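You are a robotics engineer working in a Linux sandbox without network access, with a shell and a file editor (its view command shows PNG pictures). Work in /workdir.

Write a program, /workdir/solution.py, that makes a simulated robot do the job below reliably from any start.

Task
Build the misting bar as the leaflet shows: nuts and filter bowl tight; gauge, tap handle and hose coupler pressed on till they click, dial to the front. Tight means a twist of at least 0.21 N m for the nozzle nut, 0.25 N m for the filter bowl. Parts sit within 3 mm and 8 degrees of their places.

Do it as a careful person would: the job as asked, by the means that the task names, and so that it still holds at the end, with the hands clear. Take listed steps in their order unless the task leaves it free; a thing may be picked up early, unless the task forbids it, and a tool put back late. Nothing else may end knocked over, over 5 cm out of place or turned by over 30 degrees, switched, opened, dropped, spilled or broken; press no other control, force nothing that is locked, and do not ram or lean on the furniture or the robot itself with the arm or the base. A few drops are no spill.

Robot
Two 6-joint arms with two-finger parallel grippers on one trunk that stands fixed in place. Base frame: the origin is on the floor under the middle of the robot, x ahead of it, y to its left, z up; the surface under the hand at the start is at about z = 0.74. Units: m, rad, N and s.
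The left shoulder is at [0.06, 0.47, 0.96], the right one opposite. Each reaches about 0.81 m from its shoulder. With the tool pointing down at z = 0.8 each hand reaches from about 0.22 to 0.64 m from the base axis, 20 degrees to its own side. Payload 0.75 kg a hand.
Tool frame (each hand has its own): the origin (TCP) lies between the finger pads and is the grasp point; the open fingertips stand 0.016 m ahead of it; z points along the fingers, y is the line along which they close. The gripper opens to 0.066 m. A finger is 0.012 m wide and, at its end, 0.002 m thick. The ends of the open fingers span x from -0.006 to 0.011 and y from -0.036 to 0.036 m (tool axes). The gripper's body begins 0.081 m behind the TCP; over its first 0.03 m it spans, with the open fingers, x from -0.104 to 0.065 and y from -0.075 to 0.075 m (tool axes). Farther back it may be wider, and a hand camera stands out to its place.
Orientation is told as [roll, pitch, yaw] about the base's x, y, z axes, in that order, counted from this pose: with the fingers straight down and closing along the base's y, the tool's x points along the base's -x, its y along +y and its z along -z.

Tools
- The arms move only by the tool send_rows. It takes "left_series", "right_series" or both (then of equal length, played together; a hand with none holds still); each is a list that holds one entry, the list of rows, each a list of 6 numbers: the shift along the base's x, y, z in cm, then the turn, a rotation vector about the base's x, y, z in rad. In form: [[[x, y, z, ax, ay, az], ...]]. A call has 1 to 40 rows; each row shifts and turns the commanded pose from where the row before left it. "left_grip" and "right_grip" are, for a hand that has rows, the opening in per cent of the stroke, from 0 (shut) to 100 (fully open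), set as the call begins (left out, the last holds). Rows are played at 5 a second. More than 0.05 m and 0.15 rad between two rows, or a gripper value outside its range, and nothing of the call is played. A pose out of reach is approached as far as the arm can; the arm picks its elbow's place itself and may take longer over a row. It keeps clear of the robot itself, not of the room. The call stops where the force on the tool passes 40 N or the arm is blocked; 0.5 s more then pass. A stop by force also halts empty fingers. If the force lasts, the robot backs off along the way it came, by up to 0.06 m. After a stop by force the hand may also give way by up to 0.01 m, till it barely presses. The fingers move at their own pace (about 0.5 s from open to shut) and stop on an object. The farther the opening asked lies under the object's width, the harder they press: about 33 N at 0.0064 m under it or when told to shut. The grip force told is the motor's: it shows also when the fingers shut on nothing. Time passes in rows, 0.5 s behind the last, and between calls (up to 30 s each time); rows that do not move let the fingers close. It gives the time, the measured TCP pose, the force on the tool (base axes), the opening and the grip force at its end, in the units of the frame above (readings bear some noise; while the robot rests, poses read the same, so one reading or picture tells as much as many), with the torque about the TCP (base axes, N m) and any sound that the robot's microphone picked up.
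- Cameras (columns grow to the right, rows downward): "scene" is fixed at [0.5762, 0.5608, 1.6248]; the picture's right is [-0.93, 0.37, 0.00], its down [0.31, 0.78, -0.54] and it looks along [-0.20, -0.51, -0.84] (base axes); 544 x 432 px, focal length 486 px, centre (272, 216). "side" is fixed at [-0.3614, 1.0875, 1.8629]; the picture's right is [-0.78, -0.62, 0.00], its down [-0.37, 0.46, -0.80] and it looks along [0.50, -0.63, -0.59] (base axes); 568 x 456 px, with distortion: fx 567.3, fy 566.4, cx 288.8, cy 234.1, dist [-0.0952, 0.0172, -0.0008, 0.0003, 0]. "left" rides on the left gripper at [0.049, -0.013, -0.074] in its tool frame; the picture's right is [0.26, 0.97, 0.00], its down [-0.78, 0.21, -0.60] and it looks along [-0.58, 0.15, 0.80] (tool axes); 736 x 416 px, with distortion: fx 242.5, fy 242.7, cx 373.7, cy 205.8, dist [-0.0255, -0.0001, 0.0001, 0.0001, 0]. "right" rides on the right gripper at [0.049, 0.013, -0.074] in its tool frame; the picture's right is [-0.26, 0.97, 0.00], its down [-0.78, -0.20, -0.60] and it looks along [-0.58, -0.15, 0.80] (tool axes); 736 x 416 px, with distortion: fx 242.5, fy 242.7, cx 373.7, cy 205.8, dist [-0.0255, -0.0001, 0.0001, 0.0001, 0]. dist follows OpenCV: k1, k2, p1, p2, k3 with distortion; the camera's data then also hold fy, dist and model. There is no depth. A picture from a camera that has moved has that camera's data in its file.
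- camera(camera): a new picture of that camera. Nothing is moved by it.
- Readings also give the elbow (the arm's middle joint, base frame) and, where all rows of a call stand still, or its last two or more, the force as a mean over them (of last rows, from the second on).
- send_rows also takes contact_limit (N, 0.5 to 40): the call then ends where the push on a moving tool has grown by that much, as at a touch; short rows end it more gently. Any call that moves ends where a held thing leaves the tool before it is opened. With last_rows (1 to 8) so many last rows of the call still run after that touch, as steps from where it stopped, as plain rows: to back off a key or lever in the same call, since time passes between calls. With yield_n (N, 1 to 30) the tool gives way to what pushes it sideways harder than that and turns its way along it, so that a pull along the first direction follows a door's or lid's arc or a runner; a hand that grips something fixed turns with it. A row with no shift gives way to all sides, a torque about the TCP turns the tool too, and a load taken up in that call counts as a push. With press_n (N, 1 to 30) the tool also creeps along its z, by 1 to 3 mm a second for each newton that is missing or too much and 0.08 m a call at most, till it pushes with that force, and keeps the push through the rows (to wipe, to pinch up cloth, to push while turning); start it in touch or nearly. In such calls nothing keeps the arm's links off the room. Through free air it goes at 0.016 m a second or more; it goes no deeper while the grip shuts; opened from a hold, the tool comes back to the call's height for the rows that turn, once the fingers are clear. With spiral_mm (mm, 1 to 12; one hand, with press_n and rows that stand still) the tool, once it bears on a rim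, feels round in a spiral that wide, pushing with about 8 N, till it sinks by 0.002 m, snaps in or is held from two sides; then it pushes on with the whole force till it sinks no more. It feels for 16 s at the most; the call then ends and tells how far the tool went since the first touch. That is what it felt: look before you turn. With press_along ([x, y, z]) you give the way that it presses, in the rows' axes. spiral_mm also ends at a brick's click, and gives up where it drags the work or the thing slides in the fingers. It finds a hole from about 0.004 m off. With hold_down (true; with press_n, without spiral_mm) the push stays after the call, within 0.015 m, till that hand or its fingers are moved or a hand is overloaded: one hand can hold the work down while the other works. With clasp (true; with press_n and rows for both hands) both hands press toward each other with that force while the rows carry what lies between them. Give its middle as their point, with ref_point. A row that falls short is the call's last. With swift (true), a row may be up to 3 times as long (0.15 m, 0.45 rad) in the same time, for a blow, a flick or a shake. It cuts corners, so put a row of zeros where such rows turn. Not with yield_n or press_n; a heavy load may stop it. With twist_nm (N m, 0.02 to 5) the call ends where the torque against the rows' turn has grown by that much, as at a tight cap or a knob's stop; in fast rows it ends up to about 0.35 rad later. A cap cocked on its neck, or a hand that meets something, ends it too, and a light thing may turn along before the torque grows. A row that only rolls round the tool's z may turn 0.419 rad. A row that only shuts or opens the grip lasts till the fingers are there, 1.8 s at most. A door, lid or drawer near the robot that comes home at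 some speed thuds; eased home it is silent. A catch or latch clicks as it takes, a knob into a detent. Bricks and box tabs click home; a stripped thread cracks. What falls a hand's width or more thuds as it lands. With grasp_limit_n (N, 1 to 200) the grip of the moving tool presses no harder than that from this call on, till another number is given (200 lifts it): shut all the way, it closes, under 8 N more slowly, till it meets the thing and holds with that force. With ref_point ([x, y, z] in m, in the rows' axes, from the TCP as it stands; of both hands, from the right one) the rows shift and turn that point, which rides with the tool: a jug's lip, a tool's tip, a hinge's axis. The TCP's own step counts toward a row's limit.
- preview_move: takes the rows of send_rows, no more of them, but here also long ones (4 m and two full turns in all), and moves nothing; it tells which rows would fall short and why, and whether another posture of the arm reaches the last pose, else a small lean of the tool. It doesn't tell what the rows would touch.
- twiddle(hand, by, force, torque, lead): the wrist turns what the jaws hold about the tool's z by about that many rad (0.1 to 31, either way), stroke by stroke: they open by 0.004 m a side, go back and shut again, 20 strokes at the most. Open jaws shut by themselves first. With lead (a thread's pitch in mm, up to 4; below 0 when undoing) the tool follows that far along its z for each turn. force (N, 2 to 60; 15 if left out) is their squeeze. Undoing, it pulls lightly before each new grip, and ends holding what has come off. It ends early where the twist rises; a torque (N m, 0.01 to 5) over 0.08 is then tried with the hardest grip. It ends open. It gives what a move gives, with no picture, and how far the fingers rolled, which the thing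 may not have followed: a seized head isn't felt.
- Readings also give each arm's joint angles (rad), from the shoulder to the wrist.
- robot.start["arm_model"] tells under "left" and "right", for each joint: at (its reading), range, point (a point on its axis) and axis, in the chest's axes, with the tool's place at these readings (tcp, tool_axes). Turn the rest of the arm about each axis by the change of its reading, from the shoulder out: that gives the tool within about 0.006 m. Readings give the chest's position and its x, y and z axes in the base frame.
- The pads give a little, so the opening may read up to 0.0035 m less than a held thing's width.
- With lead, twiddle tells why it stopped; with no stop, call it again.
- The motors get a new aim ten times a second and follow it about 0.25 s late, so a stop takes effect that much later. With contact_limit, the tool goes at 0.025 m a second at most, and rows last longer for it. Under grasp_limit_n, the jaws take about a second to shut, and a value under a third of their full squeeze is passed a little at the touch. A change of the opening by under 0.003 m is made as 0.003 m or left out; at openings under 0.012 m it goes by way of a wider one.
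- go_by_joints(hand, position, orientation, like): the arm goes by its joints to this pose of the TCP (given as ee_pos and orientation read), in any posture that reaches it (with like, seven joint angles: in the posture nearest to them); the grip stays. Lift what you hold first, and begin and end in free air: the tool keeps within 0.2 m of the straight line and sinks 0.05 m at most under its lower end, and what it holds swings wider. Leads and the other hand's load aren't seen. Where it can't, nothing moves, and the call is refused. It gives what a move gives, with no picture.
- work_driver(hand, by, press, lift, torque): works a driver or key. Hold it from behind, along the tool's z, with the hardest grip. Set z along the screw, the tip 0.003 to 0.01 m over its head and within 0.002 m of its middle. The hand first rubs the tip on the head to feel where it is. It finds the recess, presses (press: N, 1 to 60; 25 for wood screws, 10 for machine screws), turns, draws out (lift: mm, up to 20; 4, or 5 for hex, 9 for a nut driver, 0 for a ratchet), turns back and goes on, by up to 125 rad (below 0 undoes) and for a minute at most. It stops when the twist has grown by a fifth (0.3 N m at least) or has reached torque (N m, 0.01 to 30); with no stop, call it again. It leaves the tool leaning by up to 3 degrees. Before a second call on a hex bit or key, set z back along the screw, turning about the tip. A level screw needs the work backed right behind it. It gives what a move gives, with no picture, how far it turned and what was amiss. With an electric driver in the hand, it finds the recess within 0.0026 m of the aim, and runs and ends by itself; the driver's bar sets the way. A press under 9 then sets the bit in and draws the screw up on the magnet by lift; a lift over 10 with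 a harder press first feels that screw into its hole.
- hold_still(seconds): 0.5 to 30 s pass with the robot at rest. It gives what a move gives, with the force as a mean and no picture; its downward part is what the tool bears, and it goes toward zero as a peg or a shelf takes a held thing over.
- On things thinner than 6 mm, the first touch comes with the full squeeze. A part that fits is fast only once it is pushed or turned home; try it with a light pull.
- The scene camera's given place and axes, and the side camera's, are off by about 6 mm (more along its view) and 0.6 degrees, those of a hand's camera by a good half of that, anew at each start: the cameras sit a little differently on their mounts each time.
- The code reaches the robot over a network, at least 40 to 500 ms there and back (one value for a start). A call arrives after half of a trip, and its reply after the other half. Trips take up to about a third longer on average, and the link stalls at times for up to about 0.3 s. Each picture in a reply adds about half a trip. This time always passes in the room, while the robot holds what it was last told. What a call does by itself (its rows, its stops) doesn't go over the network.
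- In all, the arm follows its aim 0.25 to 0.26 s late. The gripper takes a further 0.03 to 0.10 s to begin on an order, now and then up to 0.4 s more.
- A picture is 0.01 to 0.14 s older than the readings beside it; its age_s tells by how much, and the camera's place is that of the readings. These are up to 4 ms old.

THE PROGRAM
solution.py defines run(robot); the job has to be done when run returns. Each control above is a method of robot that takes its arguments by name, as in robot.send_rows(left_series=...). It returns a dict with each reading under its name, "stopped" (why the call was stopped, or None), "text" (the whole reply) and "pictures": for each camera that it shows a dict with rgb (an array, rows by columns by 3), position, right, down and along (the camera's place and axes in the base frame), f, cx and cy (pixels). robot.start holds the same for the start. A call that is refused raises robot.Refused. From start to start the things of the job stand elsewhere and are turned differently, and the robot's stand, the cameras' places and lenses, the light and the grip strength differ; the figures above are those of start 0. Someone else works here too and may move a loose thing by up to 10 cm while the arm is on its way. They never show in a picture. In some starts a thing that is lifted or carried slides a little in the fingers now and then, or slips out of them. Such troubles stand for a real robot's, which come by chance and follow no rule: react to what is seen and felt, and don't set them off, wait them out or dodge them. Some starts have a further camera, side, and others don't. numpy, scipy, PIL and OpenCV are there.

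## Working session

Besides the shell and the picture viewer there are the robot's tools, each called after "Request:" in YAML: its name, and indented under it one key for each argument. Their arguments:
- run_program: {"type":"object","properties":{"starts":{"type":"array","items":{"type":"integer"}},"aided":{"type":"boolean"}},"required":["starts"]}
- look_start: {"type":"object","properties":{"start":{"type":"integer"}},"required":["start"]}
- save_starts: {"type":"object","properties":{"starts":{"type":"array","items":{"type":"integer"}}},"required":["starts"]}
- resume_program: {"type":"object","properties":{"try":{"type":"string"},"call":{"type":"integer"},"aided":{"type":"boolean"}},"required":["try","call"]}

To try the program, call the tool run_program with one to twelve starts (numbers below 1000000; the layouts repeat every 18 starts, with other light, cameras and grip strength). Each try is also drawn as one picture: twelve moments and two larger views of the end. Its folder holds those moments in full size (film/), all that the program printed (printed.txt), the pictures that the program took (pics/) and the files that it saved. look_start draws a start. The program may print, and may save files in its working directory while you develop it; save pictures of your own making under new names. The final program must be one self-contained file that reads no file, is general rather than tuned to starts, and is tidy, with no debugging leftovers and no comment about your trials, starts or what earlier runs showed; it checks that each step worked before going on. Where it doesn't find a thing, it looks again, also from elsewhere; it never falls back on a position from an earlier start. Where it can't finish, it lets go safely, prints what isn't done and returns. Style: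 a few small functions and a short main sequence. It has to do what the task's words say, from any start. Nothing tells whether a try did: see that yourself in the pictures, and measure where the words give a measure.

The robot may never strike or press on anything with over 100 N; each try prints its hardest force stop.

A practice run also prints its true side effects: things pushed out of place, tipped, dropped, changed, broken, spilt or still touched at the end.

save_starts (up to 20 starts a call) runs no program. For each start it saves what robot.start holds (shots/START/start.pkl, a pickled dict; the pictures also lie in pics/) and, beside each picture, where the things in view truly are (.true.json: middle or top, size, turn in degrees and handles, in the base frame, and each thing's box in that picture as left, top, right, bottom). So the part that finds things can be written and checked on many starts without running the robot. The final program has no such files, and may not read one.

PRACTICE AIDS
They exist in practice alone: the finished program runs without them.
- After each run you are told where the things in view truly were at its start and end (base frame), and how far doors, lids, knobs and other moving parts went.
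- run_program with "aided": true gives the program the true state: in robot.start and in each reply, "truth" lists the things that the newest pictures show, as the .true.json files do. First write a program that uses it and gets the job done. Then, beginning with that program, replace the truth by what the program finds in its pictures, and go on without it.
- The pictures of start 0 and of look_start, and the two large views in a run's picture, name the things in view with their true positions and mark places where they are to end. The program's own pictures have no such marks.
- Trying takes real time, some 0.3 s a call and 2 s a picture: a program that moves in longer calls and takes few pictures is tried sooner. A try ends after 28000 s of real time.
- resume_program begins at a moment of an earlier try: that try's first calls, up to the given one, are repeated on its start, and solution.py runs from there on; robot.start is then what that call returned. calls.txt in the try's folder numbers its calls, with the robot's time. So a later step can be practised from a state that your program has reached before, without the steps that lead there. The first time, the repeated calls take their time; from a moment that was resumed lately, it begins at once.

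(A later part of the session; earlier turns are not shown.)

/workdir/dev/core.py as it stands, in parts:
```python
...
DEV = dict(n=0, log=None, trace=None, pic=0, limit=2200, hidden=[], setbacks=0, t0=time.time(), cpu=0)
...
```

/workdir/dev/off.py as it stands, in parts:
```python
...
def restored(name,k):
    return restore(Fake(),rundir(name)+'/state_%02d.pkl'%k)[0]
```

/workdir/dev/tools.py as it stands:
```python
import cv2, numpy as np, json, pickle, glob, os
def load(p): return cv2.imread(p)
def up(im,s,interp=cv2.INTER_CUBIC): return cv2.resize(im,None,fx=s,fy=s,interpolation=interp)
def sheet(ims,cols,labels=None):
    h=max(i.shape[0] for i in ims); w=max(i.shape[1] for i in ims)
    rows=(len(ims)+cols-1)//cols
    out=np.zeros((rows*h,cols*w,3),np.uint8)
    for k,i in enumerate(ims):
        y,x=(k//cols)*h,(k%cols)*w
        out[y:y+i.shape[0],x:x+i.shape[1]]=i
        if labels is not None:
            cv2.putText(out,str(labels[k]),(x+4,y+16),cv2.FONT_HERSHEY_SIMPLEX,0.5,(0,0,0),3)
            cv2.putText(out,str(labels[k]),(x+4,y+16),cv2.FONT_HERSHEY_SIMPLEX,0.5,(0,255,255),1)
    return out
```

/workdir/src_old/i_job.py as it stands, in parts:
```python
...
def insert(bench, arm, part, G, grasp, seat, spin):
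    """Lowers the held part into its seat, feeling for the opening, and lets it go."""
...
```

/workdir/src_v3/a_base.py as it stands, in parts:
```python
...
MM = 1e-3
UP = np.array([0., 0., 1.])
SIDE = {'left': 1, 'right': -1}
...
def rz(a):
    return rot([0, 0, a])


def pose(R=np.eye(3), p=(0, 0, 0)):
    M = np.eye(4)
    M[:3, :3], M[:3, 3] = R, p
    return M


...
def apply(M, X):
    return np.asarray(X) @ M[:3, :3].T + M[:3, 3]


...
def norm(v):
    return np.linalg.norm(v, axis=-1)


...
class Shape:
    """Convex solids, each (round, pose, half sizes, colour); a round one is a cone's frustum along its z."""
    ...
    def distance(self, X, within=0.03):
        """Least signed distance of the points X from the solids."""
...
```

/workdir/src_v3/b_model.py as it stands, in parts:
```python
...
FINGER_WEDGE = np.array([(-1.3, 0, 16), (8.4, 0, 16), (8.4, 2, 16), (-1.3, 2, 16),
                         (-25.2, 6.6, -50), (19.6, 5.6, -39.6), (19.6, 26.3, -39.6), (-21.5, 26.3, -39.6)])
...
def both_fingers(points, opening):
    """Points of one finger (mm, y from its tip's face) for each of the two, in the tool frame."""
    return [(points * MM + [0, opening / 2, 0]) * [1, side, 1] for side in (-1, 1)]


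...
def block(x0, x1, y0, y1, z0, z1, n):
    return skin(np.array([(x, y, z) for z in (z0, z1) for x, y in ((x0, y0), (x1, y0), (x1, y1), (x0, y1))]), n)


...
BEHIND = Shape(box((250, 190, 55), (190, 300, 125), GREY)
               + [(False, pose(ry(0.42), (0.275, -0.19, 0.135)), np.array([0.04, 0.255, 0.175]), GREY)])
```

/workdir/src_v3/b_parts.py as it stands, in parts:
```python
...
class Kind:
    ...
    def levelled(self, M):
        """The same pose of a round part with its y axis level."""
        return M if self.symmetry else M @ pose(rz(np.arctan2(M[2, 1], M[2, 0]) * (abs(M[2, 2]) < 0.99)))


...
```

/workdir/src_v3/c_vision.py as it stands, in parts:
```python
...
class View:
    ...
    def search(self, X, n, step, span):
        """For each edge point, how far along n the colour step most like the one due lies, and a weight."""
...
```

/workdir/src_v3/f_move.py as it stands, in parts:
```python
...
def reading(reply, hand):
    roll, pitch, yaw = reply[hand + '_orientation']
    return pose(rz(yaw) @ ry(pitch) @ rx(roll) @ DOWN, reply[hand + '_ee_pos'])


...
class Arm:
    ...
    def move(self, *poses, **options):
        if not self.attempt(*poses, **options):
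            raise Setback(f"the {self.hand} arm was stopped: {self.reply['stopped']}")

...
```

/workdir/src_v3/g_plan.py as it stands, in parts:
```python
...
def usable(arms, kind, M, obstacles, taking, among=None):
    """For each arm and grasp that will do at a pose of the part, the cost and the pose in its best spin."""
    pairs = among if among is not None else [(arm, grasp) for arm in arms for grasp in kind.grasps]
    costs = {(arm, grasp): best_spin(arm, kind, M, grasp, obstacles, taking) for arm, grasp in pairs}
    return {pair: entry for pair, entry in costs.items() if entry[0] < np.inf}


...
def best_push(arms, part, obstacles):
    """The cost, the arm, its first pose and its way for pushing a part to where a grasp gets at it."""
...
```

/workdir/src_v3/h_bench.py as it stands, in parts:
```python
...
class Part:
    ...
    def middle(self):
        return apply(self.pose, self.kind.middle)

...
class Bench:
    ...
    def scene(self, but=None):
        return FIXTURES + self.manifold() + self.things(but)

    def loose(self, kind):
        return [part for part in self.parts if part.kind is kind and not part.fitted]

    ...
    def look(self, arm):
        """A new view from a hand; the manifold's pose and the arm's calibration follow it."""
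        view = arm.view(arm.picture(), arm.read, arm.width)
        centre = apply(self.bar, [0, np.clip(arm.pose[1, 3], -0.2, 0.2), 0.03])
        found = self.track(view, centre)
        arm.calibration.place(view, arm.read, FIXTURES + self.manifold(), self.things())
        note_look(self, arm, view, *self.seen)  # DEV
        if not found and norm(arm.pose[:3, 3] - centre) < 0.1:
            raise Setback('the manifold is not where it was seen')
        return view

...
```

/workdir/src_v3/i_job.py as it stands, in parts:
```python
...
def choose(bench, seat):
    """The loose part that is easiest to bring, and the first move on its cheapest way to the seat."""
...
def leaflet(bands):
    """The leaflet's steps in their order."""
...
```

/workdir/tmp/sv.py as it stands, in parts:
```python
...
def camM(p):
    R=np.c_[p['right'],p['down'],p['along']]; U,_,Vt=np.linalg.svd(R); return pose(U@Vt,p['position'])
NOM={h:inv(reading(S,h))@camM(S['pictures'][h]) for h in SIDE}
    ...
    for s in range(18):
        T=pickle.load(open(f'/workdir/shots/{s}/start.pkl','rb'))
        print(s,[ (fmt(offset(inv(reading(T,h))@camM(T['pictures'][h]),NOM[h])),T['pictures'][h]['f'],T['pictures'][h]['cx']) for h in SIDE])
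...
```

View /workdir/tmp/a.png

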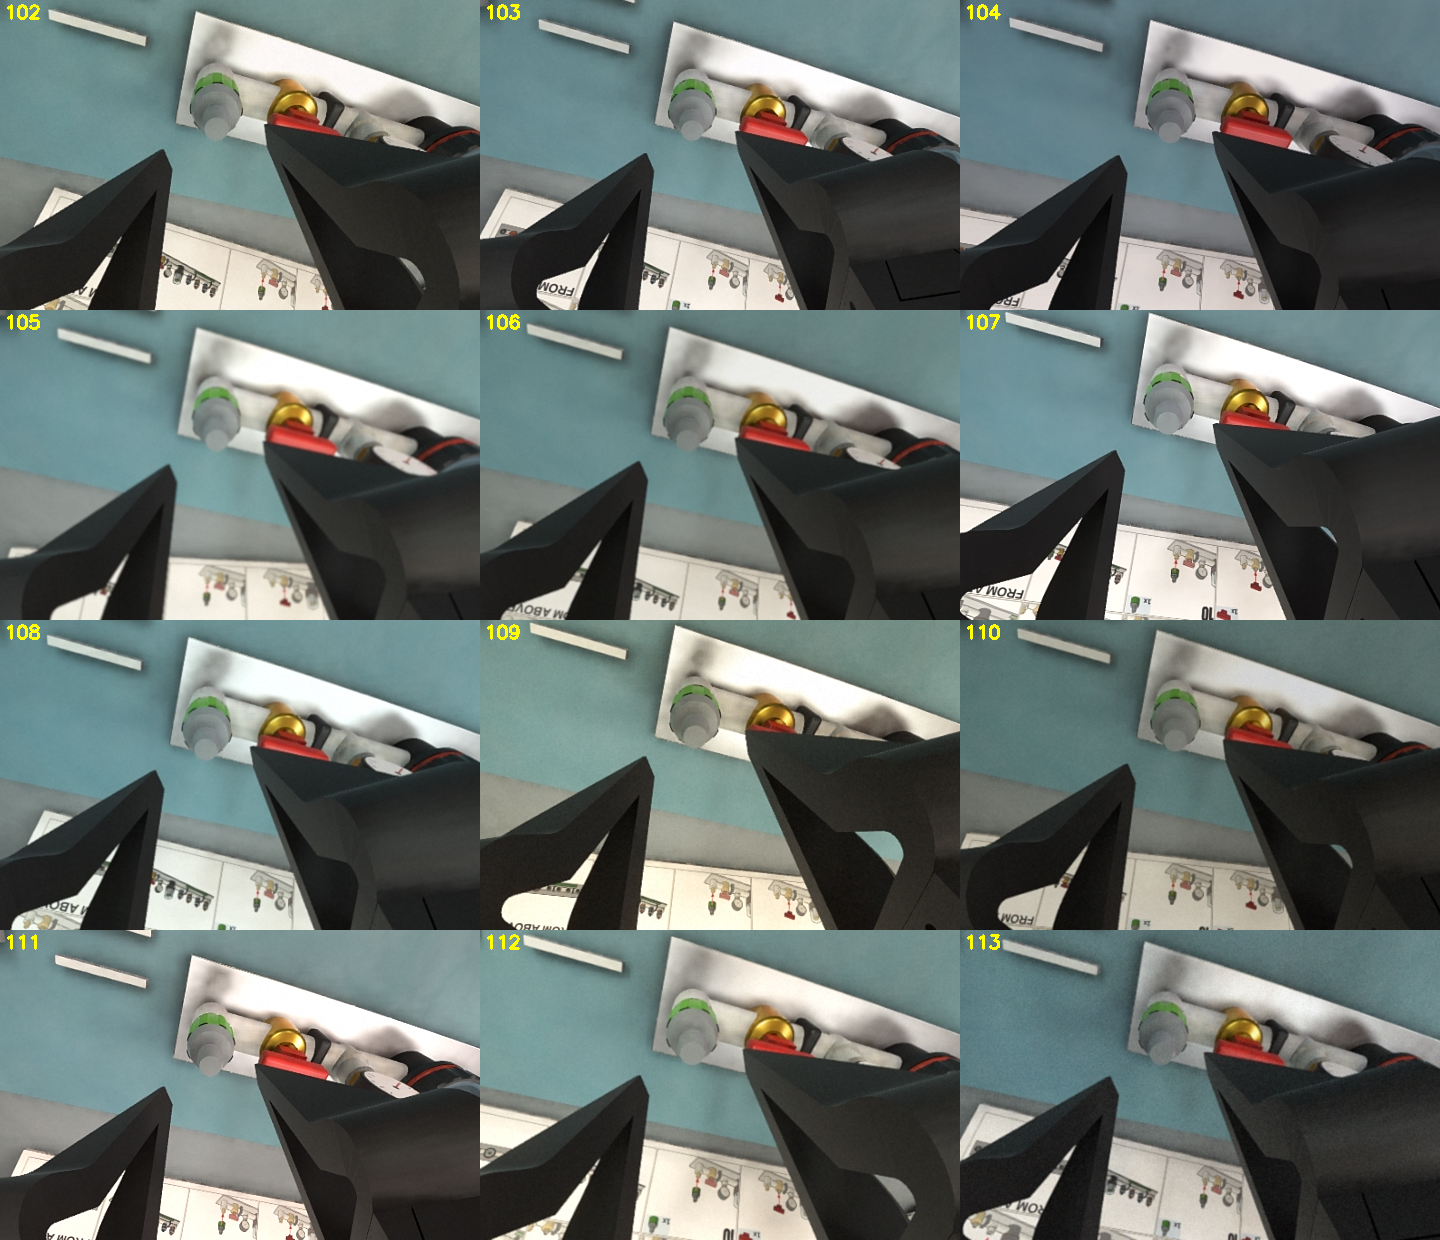

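View /workdir/tmp/b.png

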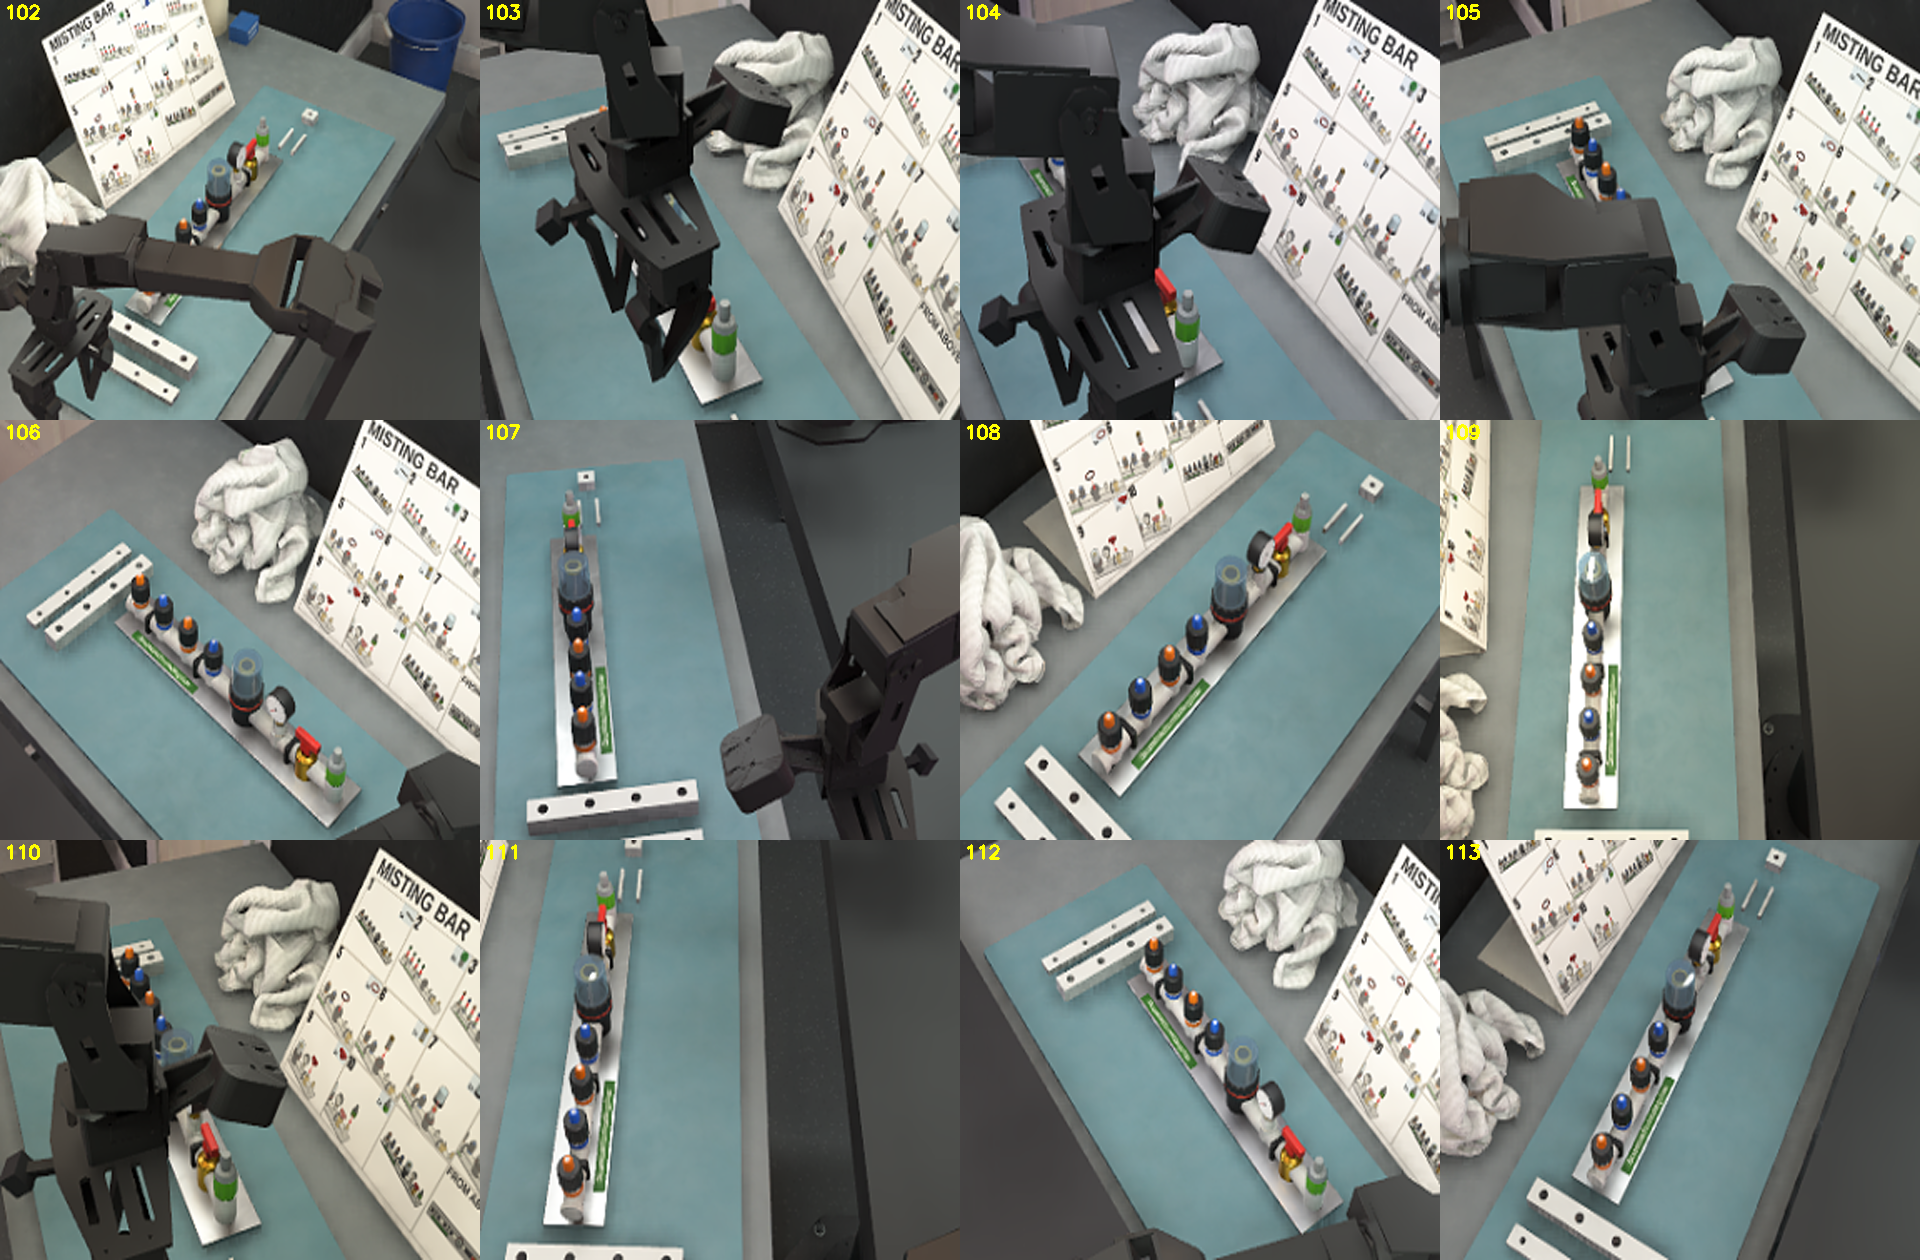

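```bash
cd /workdir; grep -H "not where it was seen" runs/0[2-4]*/printed.txt | sed 's/printed.txt//' | awk -F: '{k=$1; if(!(k in s)){s[k]=1; print}}' | grep -v "runs/03[3-9]" | sed 's/runs\///; s/ is not where it was seen//' | column -c 160; cat dev/build.py; grep -n "def restore" -A28 dev/tail.py; ls runs/*/state_04.pkl | tail -40 | column -c 160
```

```text
import glob
src=''.join(open(f).read() for f in sorted(glob.glob('/workdir/src/[a-z]_*.py')))
open('/workdir/dev/core.py','w').write(src+open('/workdir/dev/tail.py').read())
55:def restore(robot, file):
56-    robot.start = dict(robot.start, pictures=pickle.load(open('/workdir/shots/4/start.pkl', 'rb'))['pictures'])
57-    d = pickle.load(open(file, 'rb')); bench = Bench(robot); [setattr(a, 'cast', np.ones(3)) for a in bench.arms]; bench.bar, bench.bands = d['bar'], d['bands']; DEV['n'] = d['n']; DEV['limit'] += d['n']
58-    for name, M, fitted in d['parts']:
59-        bench.parts.append(Part(KINDS[name], M)); bench.parts[-1].fitted = fitted
60-    for arm, (a, c) in zip(bench.arms, d['arms']): vars(arm).update(a); vars(arm.calibration).update(c)
61-    return bench, d['k']
62-CHAOS = 0
63-_attempt = Arm.attempt
64-def chaotic(self, *poses, **kw):
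65-    if CHAOS and self.taken_at is not None and len(poses) > 3 and self.width > 2 * MM and DEV['drops'] < 1 and DEV['rng'].random() < CHAOS:
66-        k = DEV['rng'].integers(1, len(poses) + 1); DEV['drops'] += 1; b = DEV['bench']; DEV['hidden'] = [p for p in b.parts if p is not b.in_doubt]
67-        _attempt(self, *poses[:k]); _attempt(self, opening=self.width + 0.012, rest=2); _attempt(self, opening=0, rest=2)
68-        log('DROP at', fmt(self.pose[:3, 3])); self.reply = dict(self.reply, stopped='dropped on purpose'); return False
69-    return _attempt(self, *poses, **kw)
70-Arm.attempt = chaotic
71-_loose = Bench.loose
72-Bench.loose = lambda self, kind: [p for p in _loose(self, kind) if p not in DEV['hidden']]
73-def run(robot):
74-    robot = Counted(robot); DEV['rng'] = np.random.default_rng(int(abs(robot.start['left_ee_pos'][0] * 1e4 + robot.start['right_ee_pos'][1] * 1e7)))
75-    try:
76-        bench, k0 = restore(robot, RESUME) if RESUME else (Bench(robot), 0)
77-        if not RESUME: persist(partial(prepare, bench), 3)
78-        log('bands', [NOZZLES[b].name for b in bench.bands], 'cpu %.0f' % time.process_time())
79-        ok = True
80-        for k, seat in enumerate(leaflet(bench.bands)):
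81-            if k in STEPS and (k >= k0 or AGAIN):
82-                DEV.update(drops=0, hidden=[], bench=bench); store(bench, k); log('== STEP', k, seat.kind.name, 'real %.0f cpu %.0f' % (time.time() - DEV['t0'], time.process_time()))
83-                if not persist(partial(fit, bench, seat), 14):bash: column: command not found
bash: column: command not found
```

```bash
cd /workdir; grep -H "not where it was seen" runs/0[2-4]*/printed.txt | sed 's/printed.txt//' | awk -F: '{k=$1; if(!(k in s)){s[k]=1; print}}' | grep -v "runs/03[3-9]" | sed 's/runs\///; s/ is not where it was seen//' | tr '\n' ';'; echo; python - <<'E'
import glob,pickle,collections
by=collections.defaultdict(list)
for f in glob.glob('/workdir/runs/*/state_00.pkl'):
    n=f.split('/')[-2]; by[int(n.split('start')[1])%18].append(n.replace('start',''))
for k in sorted(by): print(k,sorted(by[k])[-3:])
E
```

```text
021_start4/:the tip strainer;025_start0/:the gauge;025_start13/:the tip strainer;025_start2/:the nozzle nut;027_start22/:the tip strainer;027_start24/:the tip strainer;027_start29/:the tip strainer;027_start8/:the sealing ring;029_start43/:the orange nozzle;029_start47/:the orange nozzle;029_start50/:the orange nozzle;029_start52/:the tap handle;030_start58/:the blue nozzle;030_start59/:the blue nozzle;030_start64/:the orange nozzle;030_start67/:the tap handle;031_start74/:the orange nozzle;031_start75/:the tip strainer;031_start79/:the orange nozzle;031_start81/:the orange nozzle;031_start87/:the blue nozzle;032_start100/:the tip strainer;032_start90/:the orange nozzle;032_start93/:the tip strainer;032_start98/:the tap handle;040_start108/:the blue nozzle;040_start111/:the blue nozzle;
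0 ['030_54', '037_1008', '038_1008']
1 ['029_37', '031_73', '039_1009']
2 ['031_74', '036_1010', '039_1028']
3 ['031_75', '037_1011', '038_1011']
4 ['030_58', '036_1030', '039_1012']
5 ['037_1013', '038_1013', '039_1031']
6 ['027_24', '030_60', '039_1014']
7 ['029_43', '031_79', '036_1051']
8 ['030_62', '036_1034', '039_1016']
9 ['031_81', '037_1017', '038_1017']
10 ['029_46', '030_64', '036_1018']
11 ['027_29', '029_47', '031_83']
12 ['031_84', '037_1020', '038_1020']
13 ['025_13', '030_67']
14 ['029_50', '031_86']
15 ['031_87', '037_1023', '038_1023']
16 ['030_70', '031_88', '036_1006']
17 ['029_53', '031_89']
```

```bash
cd /workdir; ls shots | tr '\n' ' '; ls shots/3 shots/3/pics; cat > tmp/g1.py <<'E'
import sys; sys.path.insert(0,'/workdir/dev')
from off import *
def proj(pic,X):
    R=np.array([pic['right'],pic['down'],pic['along']]); c=(X-np.array(pic['position']))@R.T
    uv=c[:,:2]/c[:,2:]
    if 'dist' in pic and pic['dist'] is not None:
        d=pic['dist']; r2=(uv**2).sum(1,keepdims=True); uv=uv*(1+d[0]*r2+d[1]*r2*r2)
    return uv*pic['f']+[pic['cx'],pic['cy']]
def wire(b):
    x0,x1,y0,y1,z0,z1=b; P=np.array(list(product((x0,x1),(y0,y1),(z0,z1))))*MM
    return [(P[i],P[j]) for i in range(8) for j in range(i) if (P[i]!=P[j]).sum()==1]
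BOX=eval(sys.argv[1]); ims=[]
for s in eval(sys.argv[2]):
    st=pickle.load(open(f'/workdir/shots/{s}/start.pkl','rb'))
    for hand in SIDE:
        M=reading(st,hand); pic=st['pictures']['scene']; c=proj(pic,apply(M,np.array([[-.01,0,-.09]])))[0]
        d=norm(M[:3,3]-pic['position']); r=0.14*pic['f']/d; k=240/r
        if not (30<c[0]<pic['rgb'].shape[1]-30 and 30<c[1]<pic['rgb'].shape[0]-30): continue
        A=np.array([[k,0,240-k*c[0]],[0,k,240-k*c[1]]]); im=cv2.warpAffine((255*(pic['rgb'][...,::-1]/255.)**0.6).astype(np.uint8),A,(480,480),flags=cv2.INTER_CUBIC)
        for b in BOX:
            for a,e in wire(b):
                p=((proj(pic,apply(M,np.array([a,e])))-c)*k+240).astype(int); cv2.line(im,tuple(map(int,p[0])),tuple(map(int,p[1])),(0,255,255),1)
        p=((proj(pic,apply(M,np.concatenate(both_fingers(FINGER_WEDGE,0.066))))-c)*k+240).astype(int)
        for q in p: cv2.circle(im,tuple(map(int,q)),2,(0,0,255),-1)
        cv2.putText(im,f'{s}{hand}',(4,18),0,.6,(0,255,255),2); ims.append(im)
ims=ims[:12]
while len(ims)%4: ims.append(ims[0]*0)
cv2.imwrite('/workdir/tmp/a.png',np.vstack([np.hstack(ims[i:i+4]) for i in range(0,len(ims),4)]))
E
python tmp/g1.py "[(-104,65,-75,75,-81,-111)]" "range(1,9)"
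```

```text
0 1 10 1000 1001 1002 1003 1004 1005 1006 1007 1008 1009 1010 1011 1012 1013 1014 1015 1016 1017 1018 1019 1020 1021 1022 1023 1024 1025 1026 1027 1028 1029 1030 1031 1032 1033 1034 1035 1036 1037 1038 1039 1040 1041 1042 1043 1044 1045 1046 1047 1048 1049 1050 1051 1052 1053 1054 1055 1056 1057 1058 1059 11 12 13 14 15 16 17 2 3 4 5 6 7 8 9 shots/3:
pics
start.pkl

shots/3/pics:
000_left.json
000_left.png
000_left.true.json
000_right.json
000_right.png
000_right.true.json
000_scene.json
000_scene.png
000_scene.true.json
000_side.json
000_side.png
000_side.true.json
```

View /workdir/tmp/a.png

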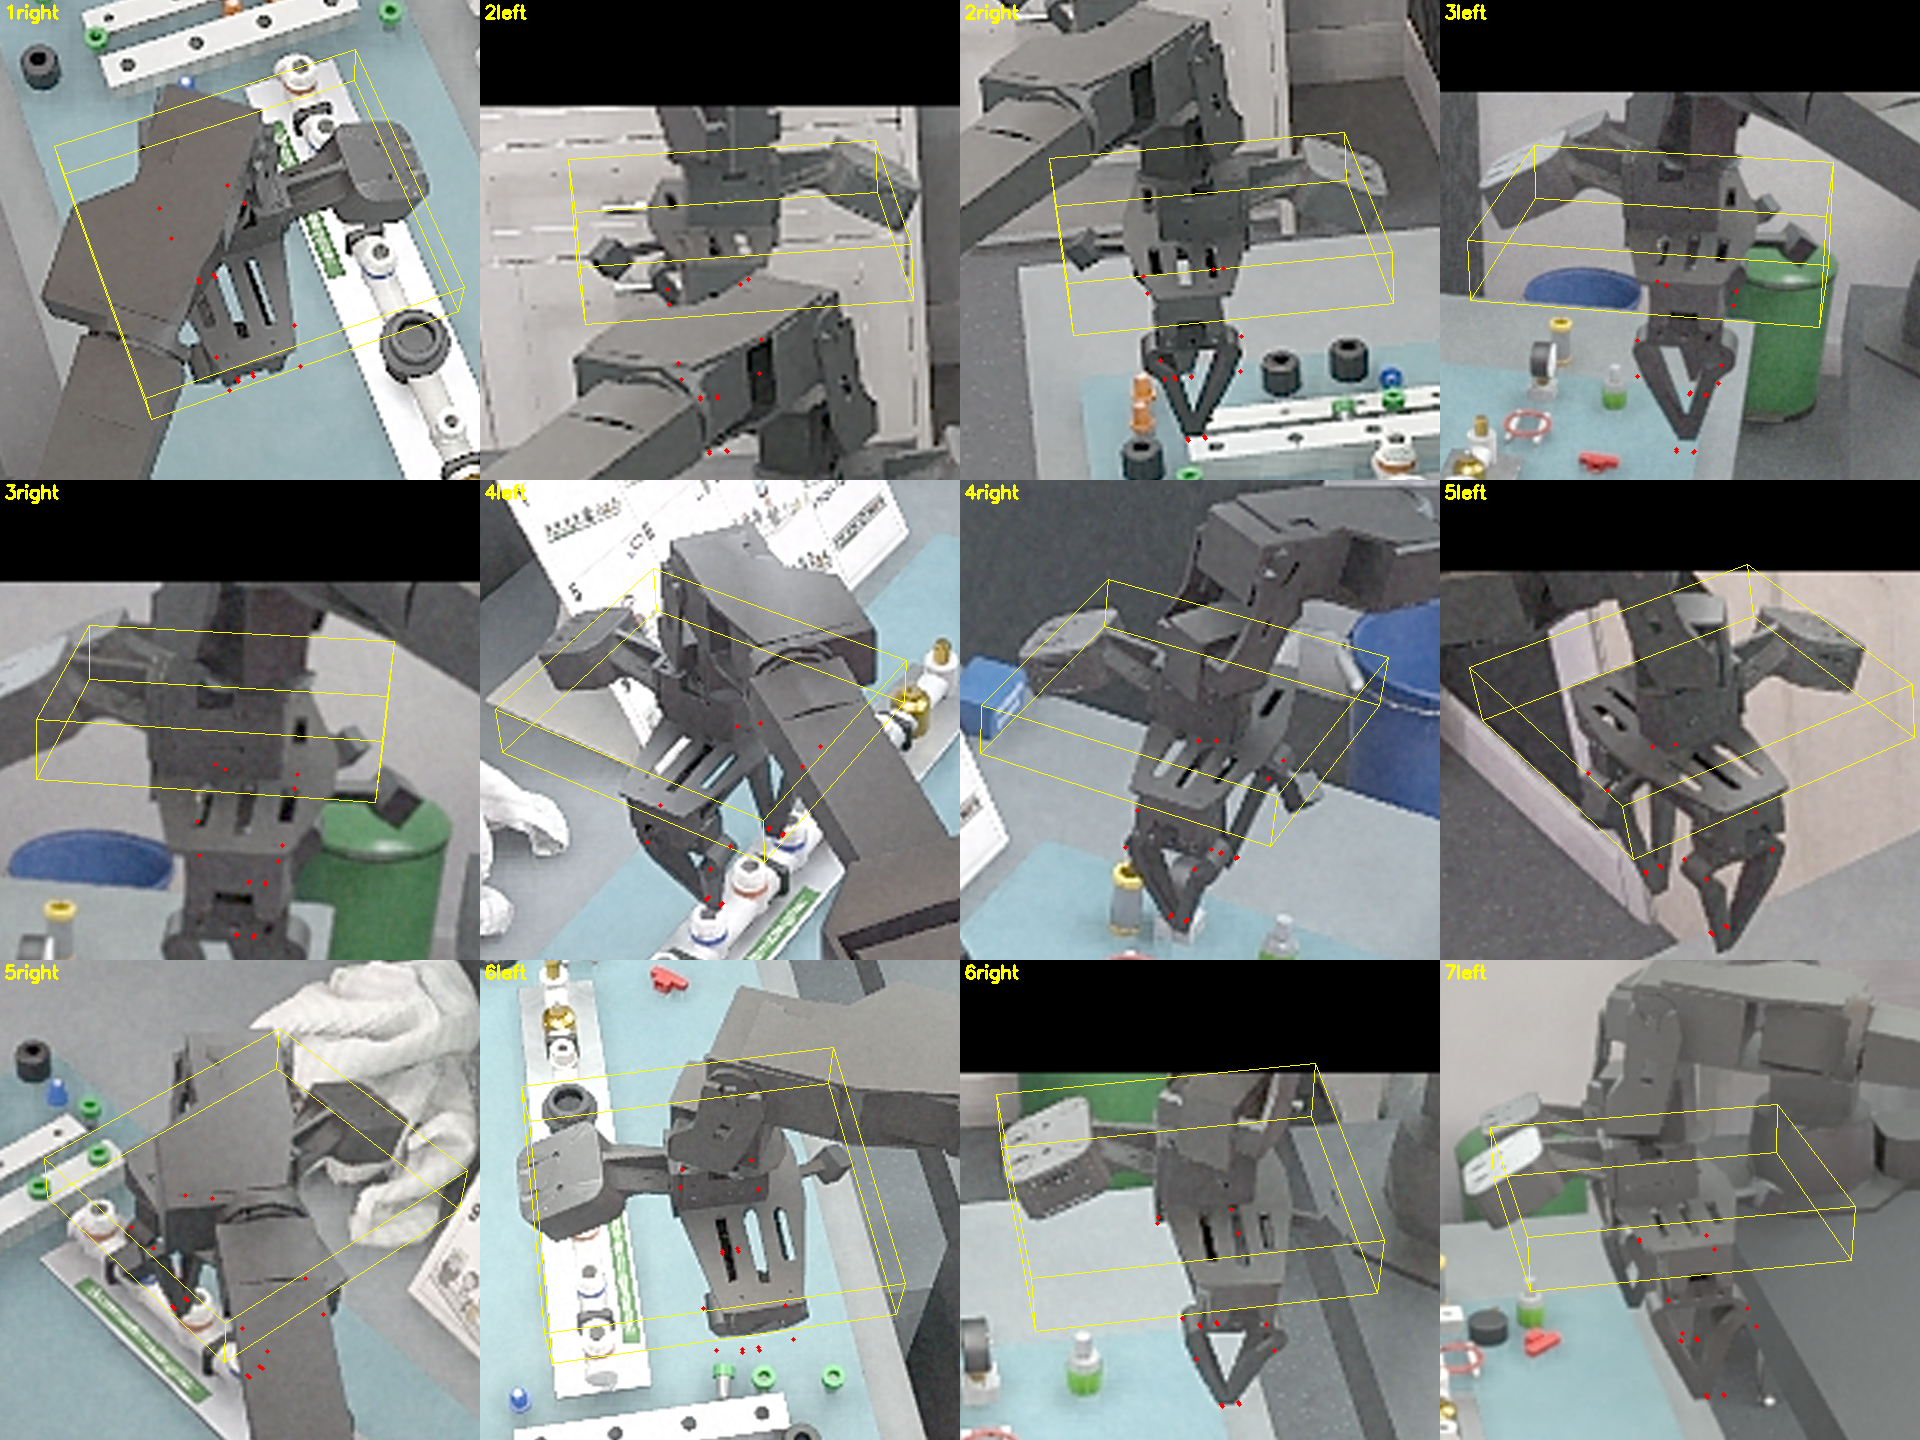

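```bash
cd /workdir; python tmp/g1.py "[(-33,33,-76,76,-70,-92),(-106,-33,-25,25,-80,-132),(33,68,-27,27,-64,-92)]" "range(2,14)"
```

```text
(no output)
```

View /workdir/tmp/a.png

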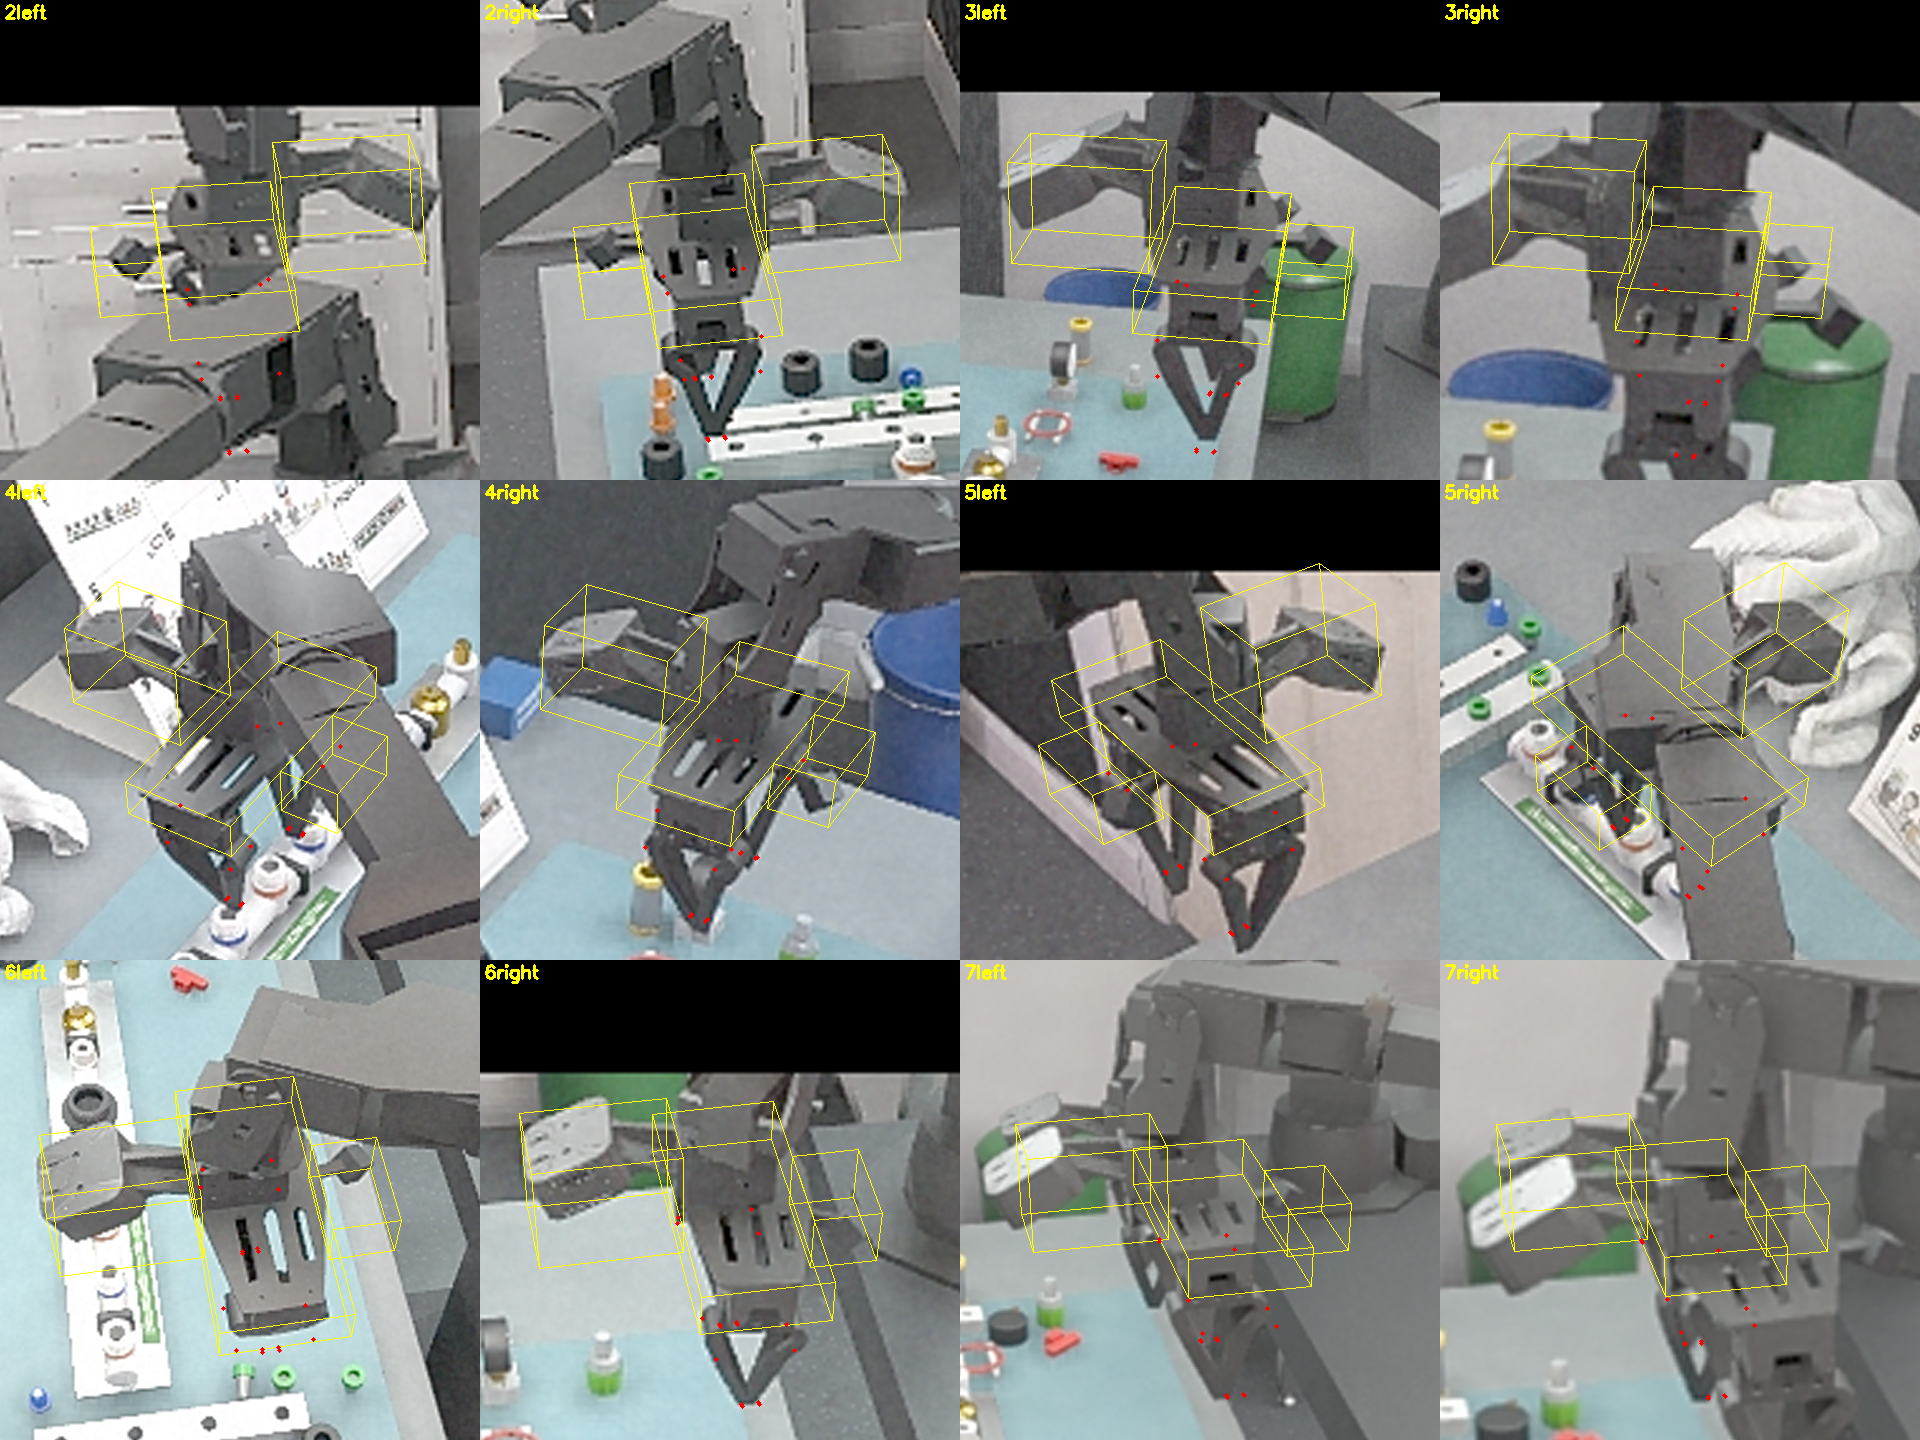

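```bash
cd /workdir; cat > tmp/mc.py <<'E'
import sys; sys.path.insert(0,'/workdir/dev')
from off import *
RUNS=['038_1008','031_73','031_74','031_75','030_58','038_1013','030_60','031_79','030_62','031_81','030_64','031_83','031_84','030_67','031_86','031_87','031_88','031_89']
OLD=core.PALM
NEW=np.r_[block(-33,33,-76,76,-72,-92,(5,11,2)),block(-106,-33,-27,27,-81,-135,(5,4,3)),block(33,68,-27,27,-64,-92,(3,5,2)),block(-35,35,-40,40,-110,-160,(3,3,2)),block(-45,45,-45,45,-185,-240,(2,2,2))]*MM
def sample(seed):
    rng=np.random.default_rng(seed)
    while True:
        name=RUNS[rng.integers(18)]; k=int(rng.choice([0,1,2,3,4,5,6,7,0,1,2,3,4,5,6,7,8,9,10,11,12,13,14,15,16,16,16,17]))
        try: b=restored(name,k)
        except Exception as e: continue
        seat=leaflet(b.bands)[k]; kind=seat.kind; L=b.loose(kind)
        if not L: continue
        part=L[rng.integers(len(L))]
        for _ in range(30):
            p=part.middle*[1,1,0]+rz(rng.uniform(0,7))[:,0]*rng.uniform(.055,.105)
            R,h=kind.stands[rng.integers(len(kind.stands))]
            if R[2,2]<-.9 or not(-.205<p[0]<.11 and abs(p[1])<.43): continue
            M=pose(R,p+UP*h-R@kind.middle)
            if Shape(b.scene(part).solids[2:]).distance(apply(M,kind.hull))>4*MM:
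                part.pose=kind.levelled(M); return name,k,b,seat,part
def judge(b,part):
    obs=b.scene(part)+BEHIND; takes=usable(b.arms,part.kind,part.pose,obs,True)
    if takes: return 'take %.1f'%min(c for c,_ in takes.values())
    c=best_push(b.arms,part,obs)[0]
    return 'push %.1f'%c if c<np.inf else 'NONE'
if __name__=='__main__':
  for seed in range(int(sys.argv[1]),int(sys.argv[2])):
    name,k,b,seat,part=sample(seed); core.PALM=OLD; a=judge(b,part); n=''
    if not a.startswith('take'): core.PALM=NEW; n=judge(b,part)
    print(seed,name,k,part.kind.name,(part.middle[:2]*1e3).round(),round(np.degrees(np.arccos(part.pose[2,2]))),'|',a,'|',n,flush=True)
E
python dev/build.py; (timeout 560 python tmp/mc.py 0 400 > tmp/mc0.txt 2>&1 &) ; sleep 3; timeout 555 python tmp/mc.py 1000 1400 > tmp/mc1.txt 2>&1; cat tmp/mc0.txt tmp/mc1.txt | wc -l; cat tmp/mc0.txt tmp/mc1.txt | grep -v "| take.*| $"
```

```text
777
48 031_74 2 tip strainer [ 87. 167.] 80 | NONE | NONE
229 031_81 16 tap handle [ -62. -247.] 98 | push -9.1 | push -9.1
238 031_83 3 tip strainer [ 97. 286.] 80 | push 28.2 | push -6.1
278 031_81 11 nozzle nut [ 94. 267.] 90 | push 7.7 | take 2.8
295 031_75 3 tip strainer [109. 350.] 80 | push -6.1 | take 2.6
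312 031_87 2 tip strainer [ 76. 183.] 80 | NONE | NONE
376 030_60 5 blue nozzle [ 97. 206.] 103 | NONE | push 38.9
1102 030_60 7 blue nozzle [ 81. 218.] 103 | NONE | take 2.9
1133 030_60 6 orange nozzle [ 22. 371.] 43 | push -8.8 | push -8.8
1202 031_84 1 tip strainer [108. 195.] 80 | NONE | push 0.8
1239 031_86 7 blue nozzle [ 58. 151.] 103 | NONE | NONE
1274 031_75 4 orange nozzle [ 99. 211.] 103 | NONE | NONE
1291 030_58 7 blue nozzle [ 74. 174.] 103 | push -4.3 | take 4.1
```

```bash
cd /workdir; cat > tmp/mc2.py <<'E'
import sys; sys.path.insert(0,'/workdir/tmp')
from mc import *
for seed in range(int(sys.argv[1]),int(sys.argv[2])):
    name,k,b,seat,part=sample(seed); core.DEV['hidden']=[p for p in b.parts if p is not part]; out=[]
    for core.PALM in OLD,NEW:
        t=time.time(); _,move=choose(b,seat); out.append('%.1f (%.0fs)'%(move[0],time.time()-t))
        if move[0]<14: break
    print(seed,name,k,part.kind.name,(part.middle[:2]*1e3).round(),round(np.degrees(np.arccos(part.pose[2,2]))),'|',' | '.join(out),flush=True)
E
(timeout 1700 python tmp/mc2.py 0 400 > tmp/mc20.txt 2>&1 &) ; sleep 3; timeout 1700 python tmp/mc2.py 1000 1400 > tmp/mc21.txt 2>&1; cat tmp/mc20.txt tmp/mc21.txt | wc -l; cat tmp/mc20.txt tmp/mc21.txt | grep "|.*|"
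```

```text
Still running in the background as job /tmp/bash_jobs.1000/ee32fdcf6ed7 (pid 13370).
```

```bash
cat /tmp/bash_jobs.1000/ee32fdcf6ed7/stdout
```

```text
160
36 030_60 5 blue nozzle [ 76. 159.] 103 | 19.3 (222s) | 11.7 (93s)
48 031_74 2 tip strainer [ 87. 167.] 80 | inf (0s) | inf (0s)
```

```bash
cd /workdir; python - <<'E'
import re
L=[l for f in ('tmp/mc0.txt','tmp/mc1.txt') for l in open(f)]
S=[(l,[float(x) for x in re.search(r'\[(.*?)\]',l).group(1).split()]) for l in L]
B=[l for l,(x,y) in S if x>45 and abs(y)<215]
print(len(S),len(B)); print(''.join(B))
E
```

```text
800 32
8 031_84 1 tip strainer [ 86. 192.] 50 | take 5.1 | 
34 031_73 0 tip strainer [ 96. 169.] 50 | take 1.3 | 
36 030_60 5 blue nozzle [ 76. 159.] 103 | take 9.0 | 
38 030_58 5 blue nozzle [ 78. 167.] 103 | take 3.4 | 
48 031_74 2 tip strainer [ 87. 167.] 80 | NONE | NONE
126 038_1013 0 tip strainer [ 83. 211.] 50 | take 1.0 | 
233 031_73 2 tip strainer [ 81. 197.] 50 | take 0.2 | 
312 031_87 2 tip strainer [ 76. 183.] 80 | NONE | NONE
332 031_79 3 tip strainer [ 94. 194.] 50 | take 1.6 | 
343 038_1008 14 filter bowl [  75. -214.] 90 | take 0.1 | 
345 031_73 3 tip strainer [ 57. 175.] 80 | take 2.7 | 
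361 031_84 2 tip strainer [ 63. 168.] 50 | take 4.2 | 
376 030_60 5 blue nozzle [ 97. 206.] 103 | NONE | push 38.9
384 031_75 4 orange nozzle [ 77. 177.] 103 | take 5.6 | 
1120 031_83 0 tip strainer [ 77. 179.] 50 | take 0.1 | 
1191 031_73 3 tip strainer [ 93. 193.] 50 | take 0.4 | 
1202 031_84 1 tip strainer [108. 195.] 80 | NONE | push 0.8
1203 031_89 1 tip strainer [ 76. 202.] 50 | take 1.5 | 
1210 031_74 1 tip strainer [ 66. 167.] 80 | take 2.0 | 
1221 038_1013 14 filter bowl [  87. -157.] 90 | take 0.1 | 
1224 038_1013 1 tip strainer [105. 200.] 50 | take 1.1 | 
1239 031_86 7 blue nozzle [ 58. 151.] 103 | NONE | NONE
1240 038_1013 1 tip strainer [ 68. 201.] 50 | take 0.2 | 
1265 030_60 5 blue nozzle [ 79. 162.] 43 | take 1.5 | 
1274 031_75 4 orange nozzle [ 99. 211.] 103 | NONE | NONE
1291 030_58 7 blue nozzle [ 74. 174.] 103 | push -4.3 | take 4.1
1298 031_84 2 tip strainer [ 80. 207.] 50 | take 1.1 | 
1301 031_73 0 tip strainer [110. 188.] 50 | take 2.1 | 
1313 031_84 1 tip strainer [ 55. 196.] 50 | take 1.8 | 
1350 030_67 1 tip strainer [ 85. 206.] 50 | take 1.3 | 
1375 031_73 3 tip strainer [ 56. 167.] 0 | take 0.1 | 
1384 031_89 1 tip strainer [ 69. 178.] 50 | take 2.1 | 
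```

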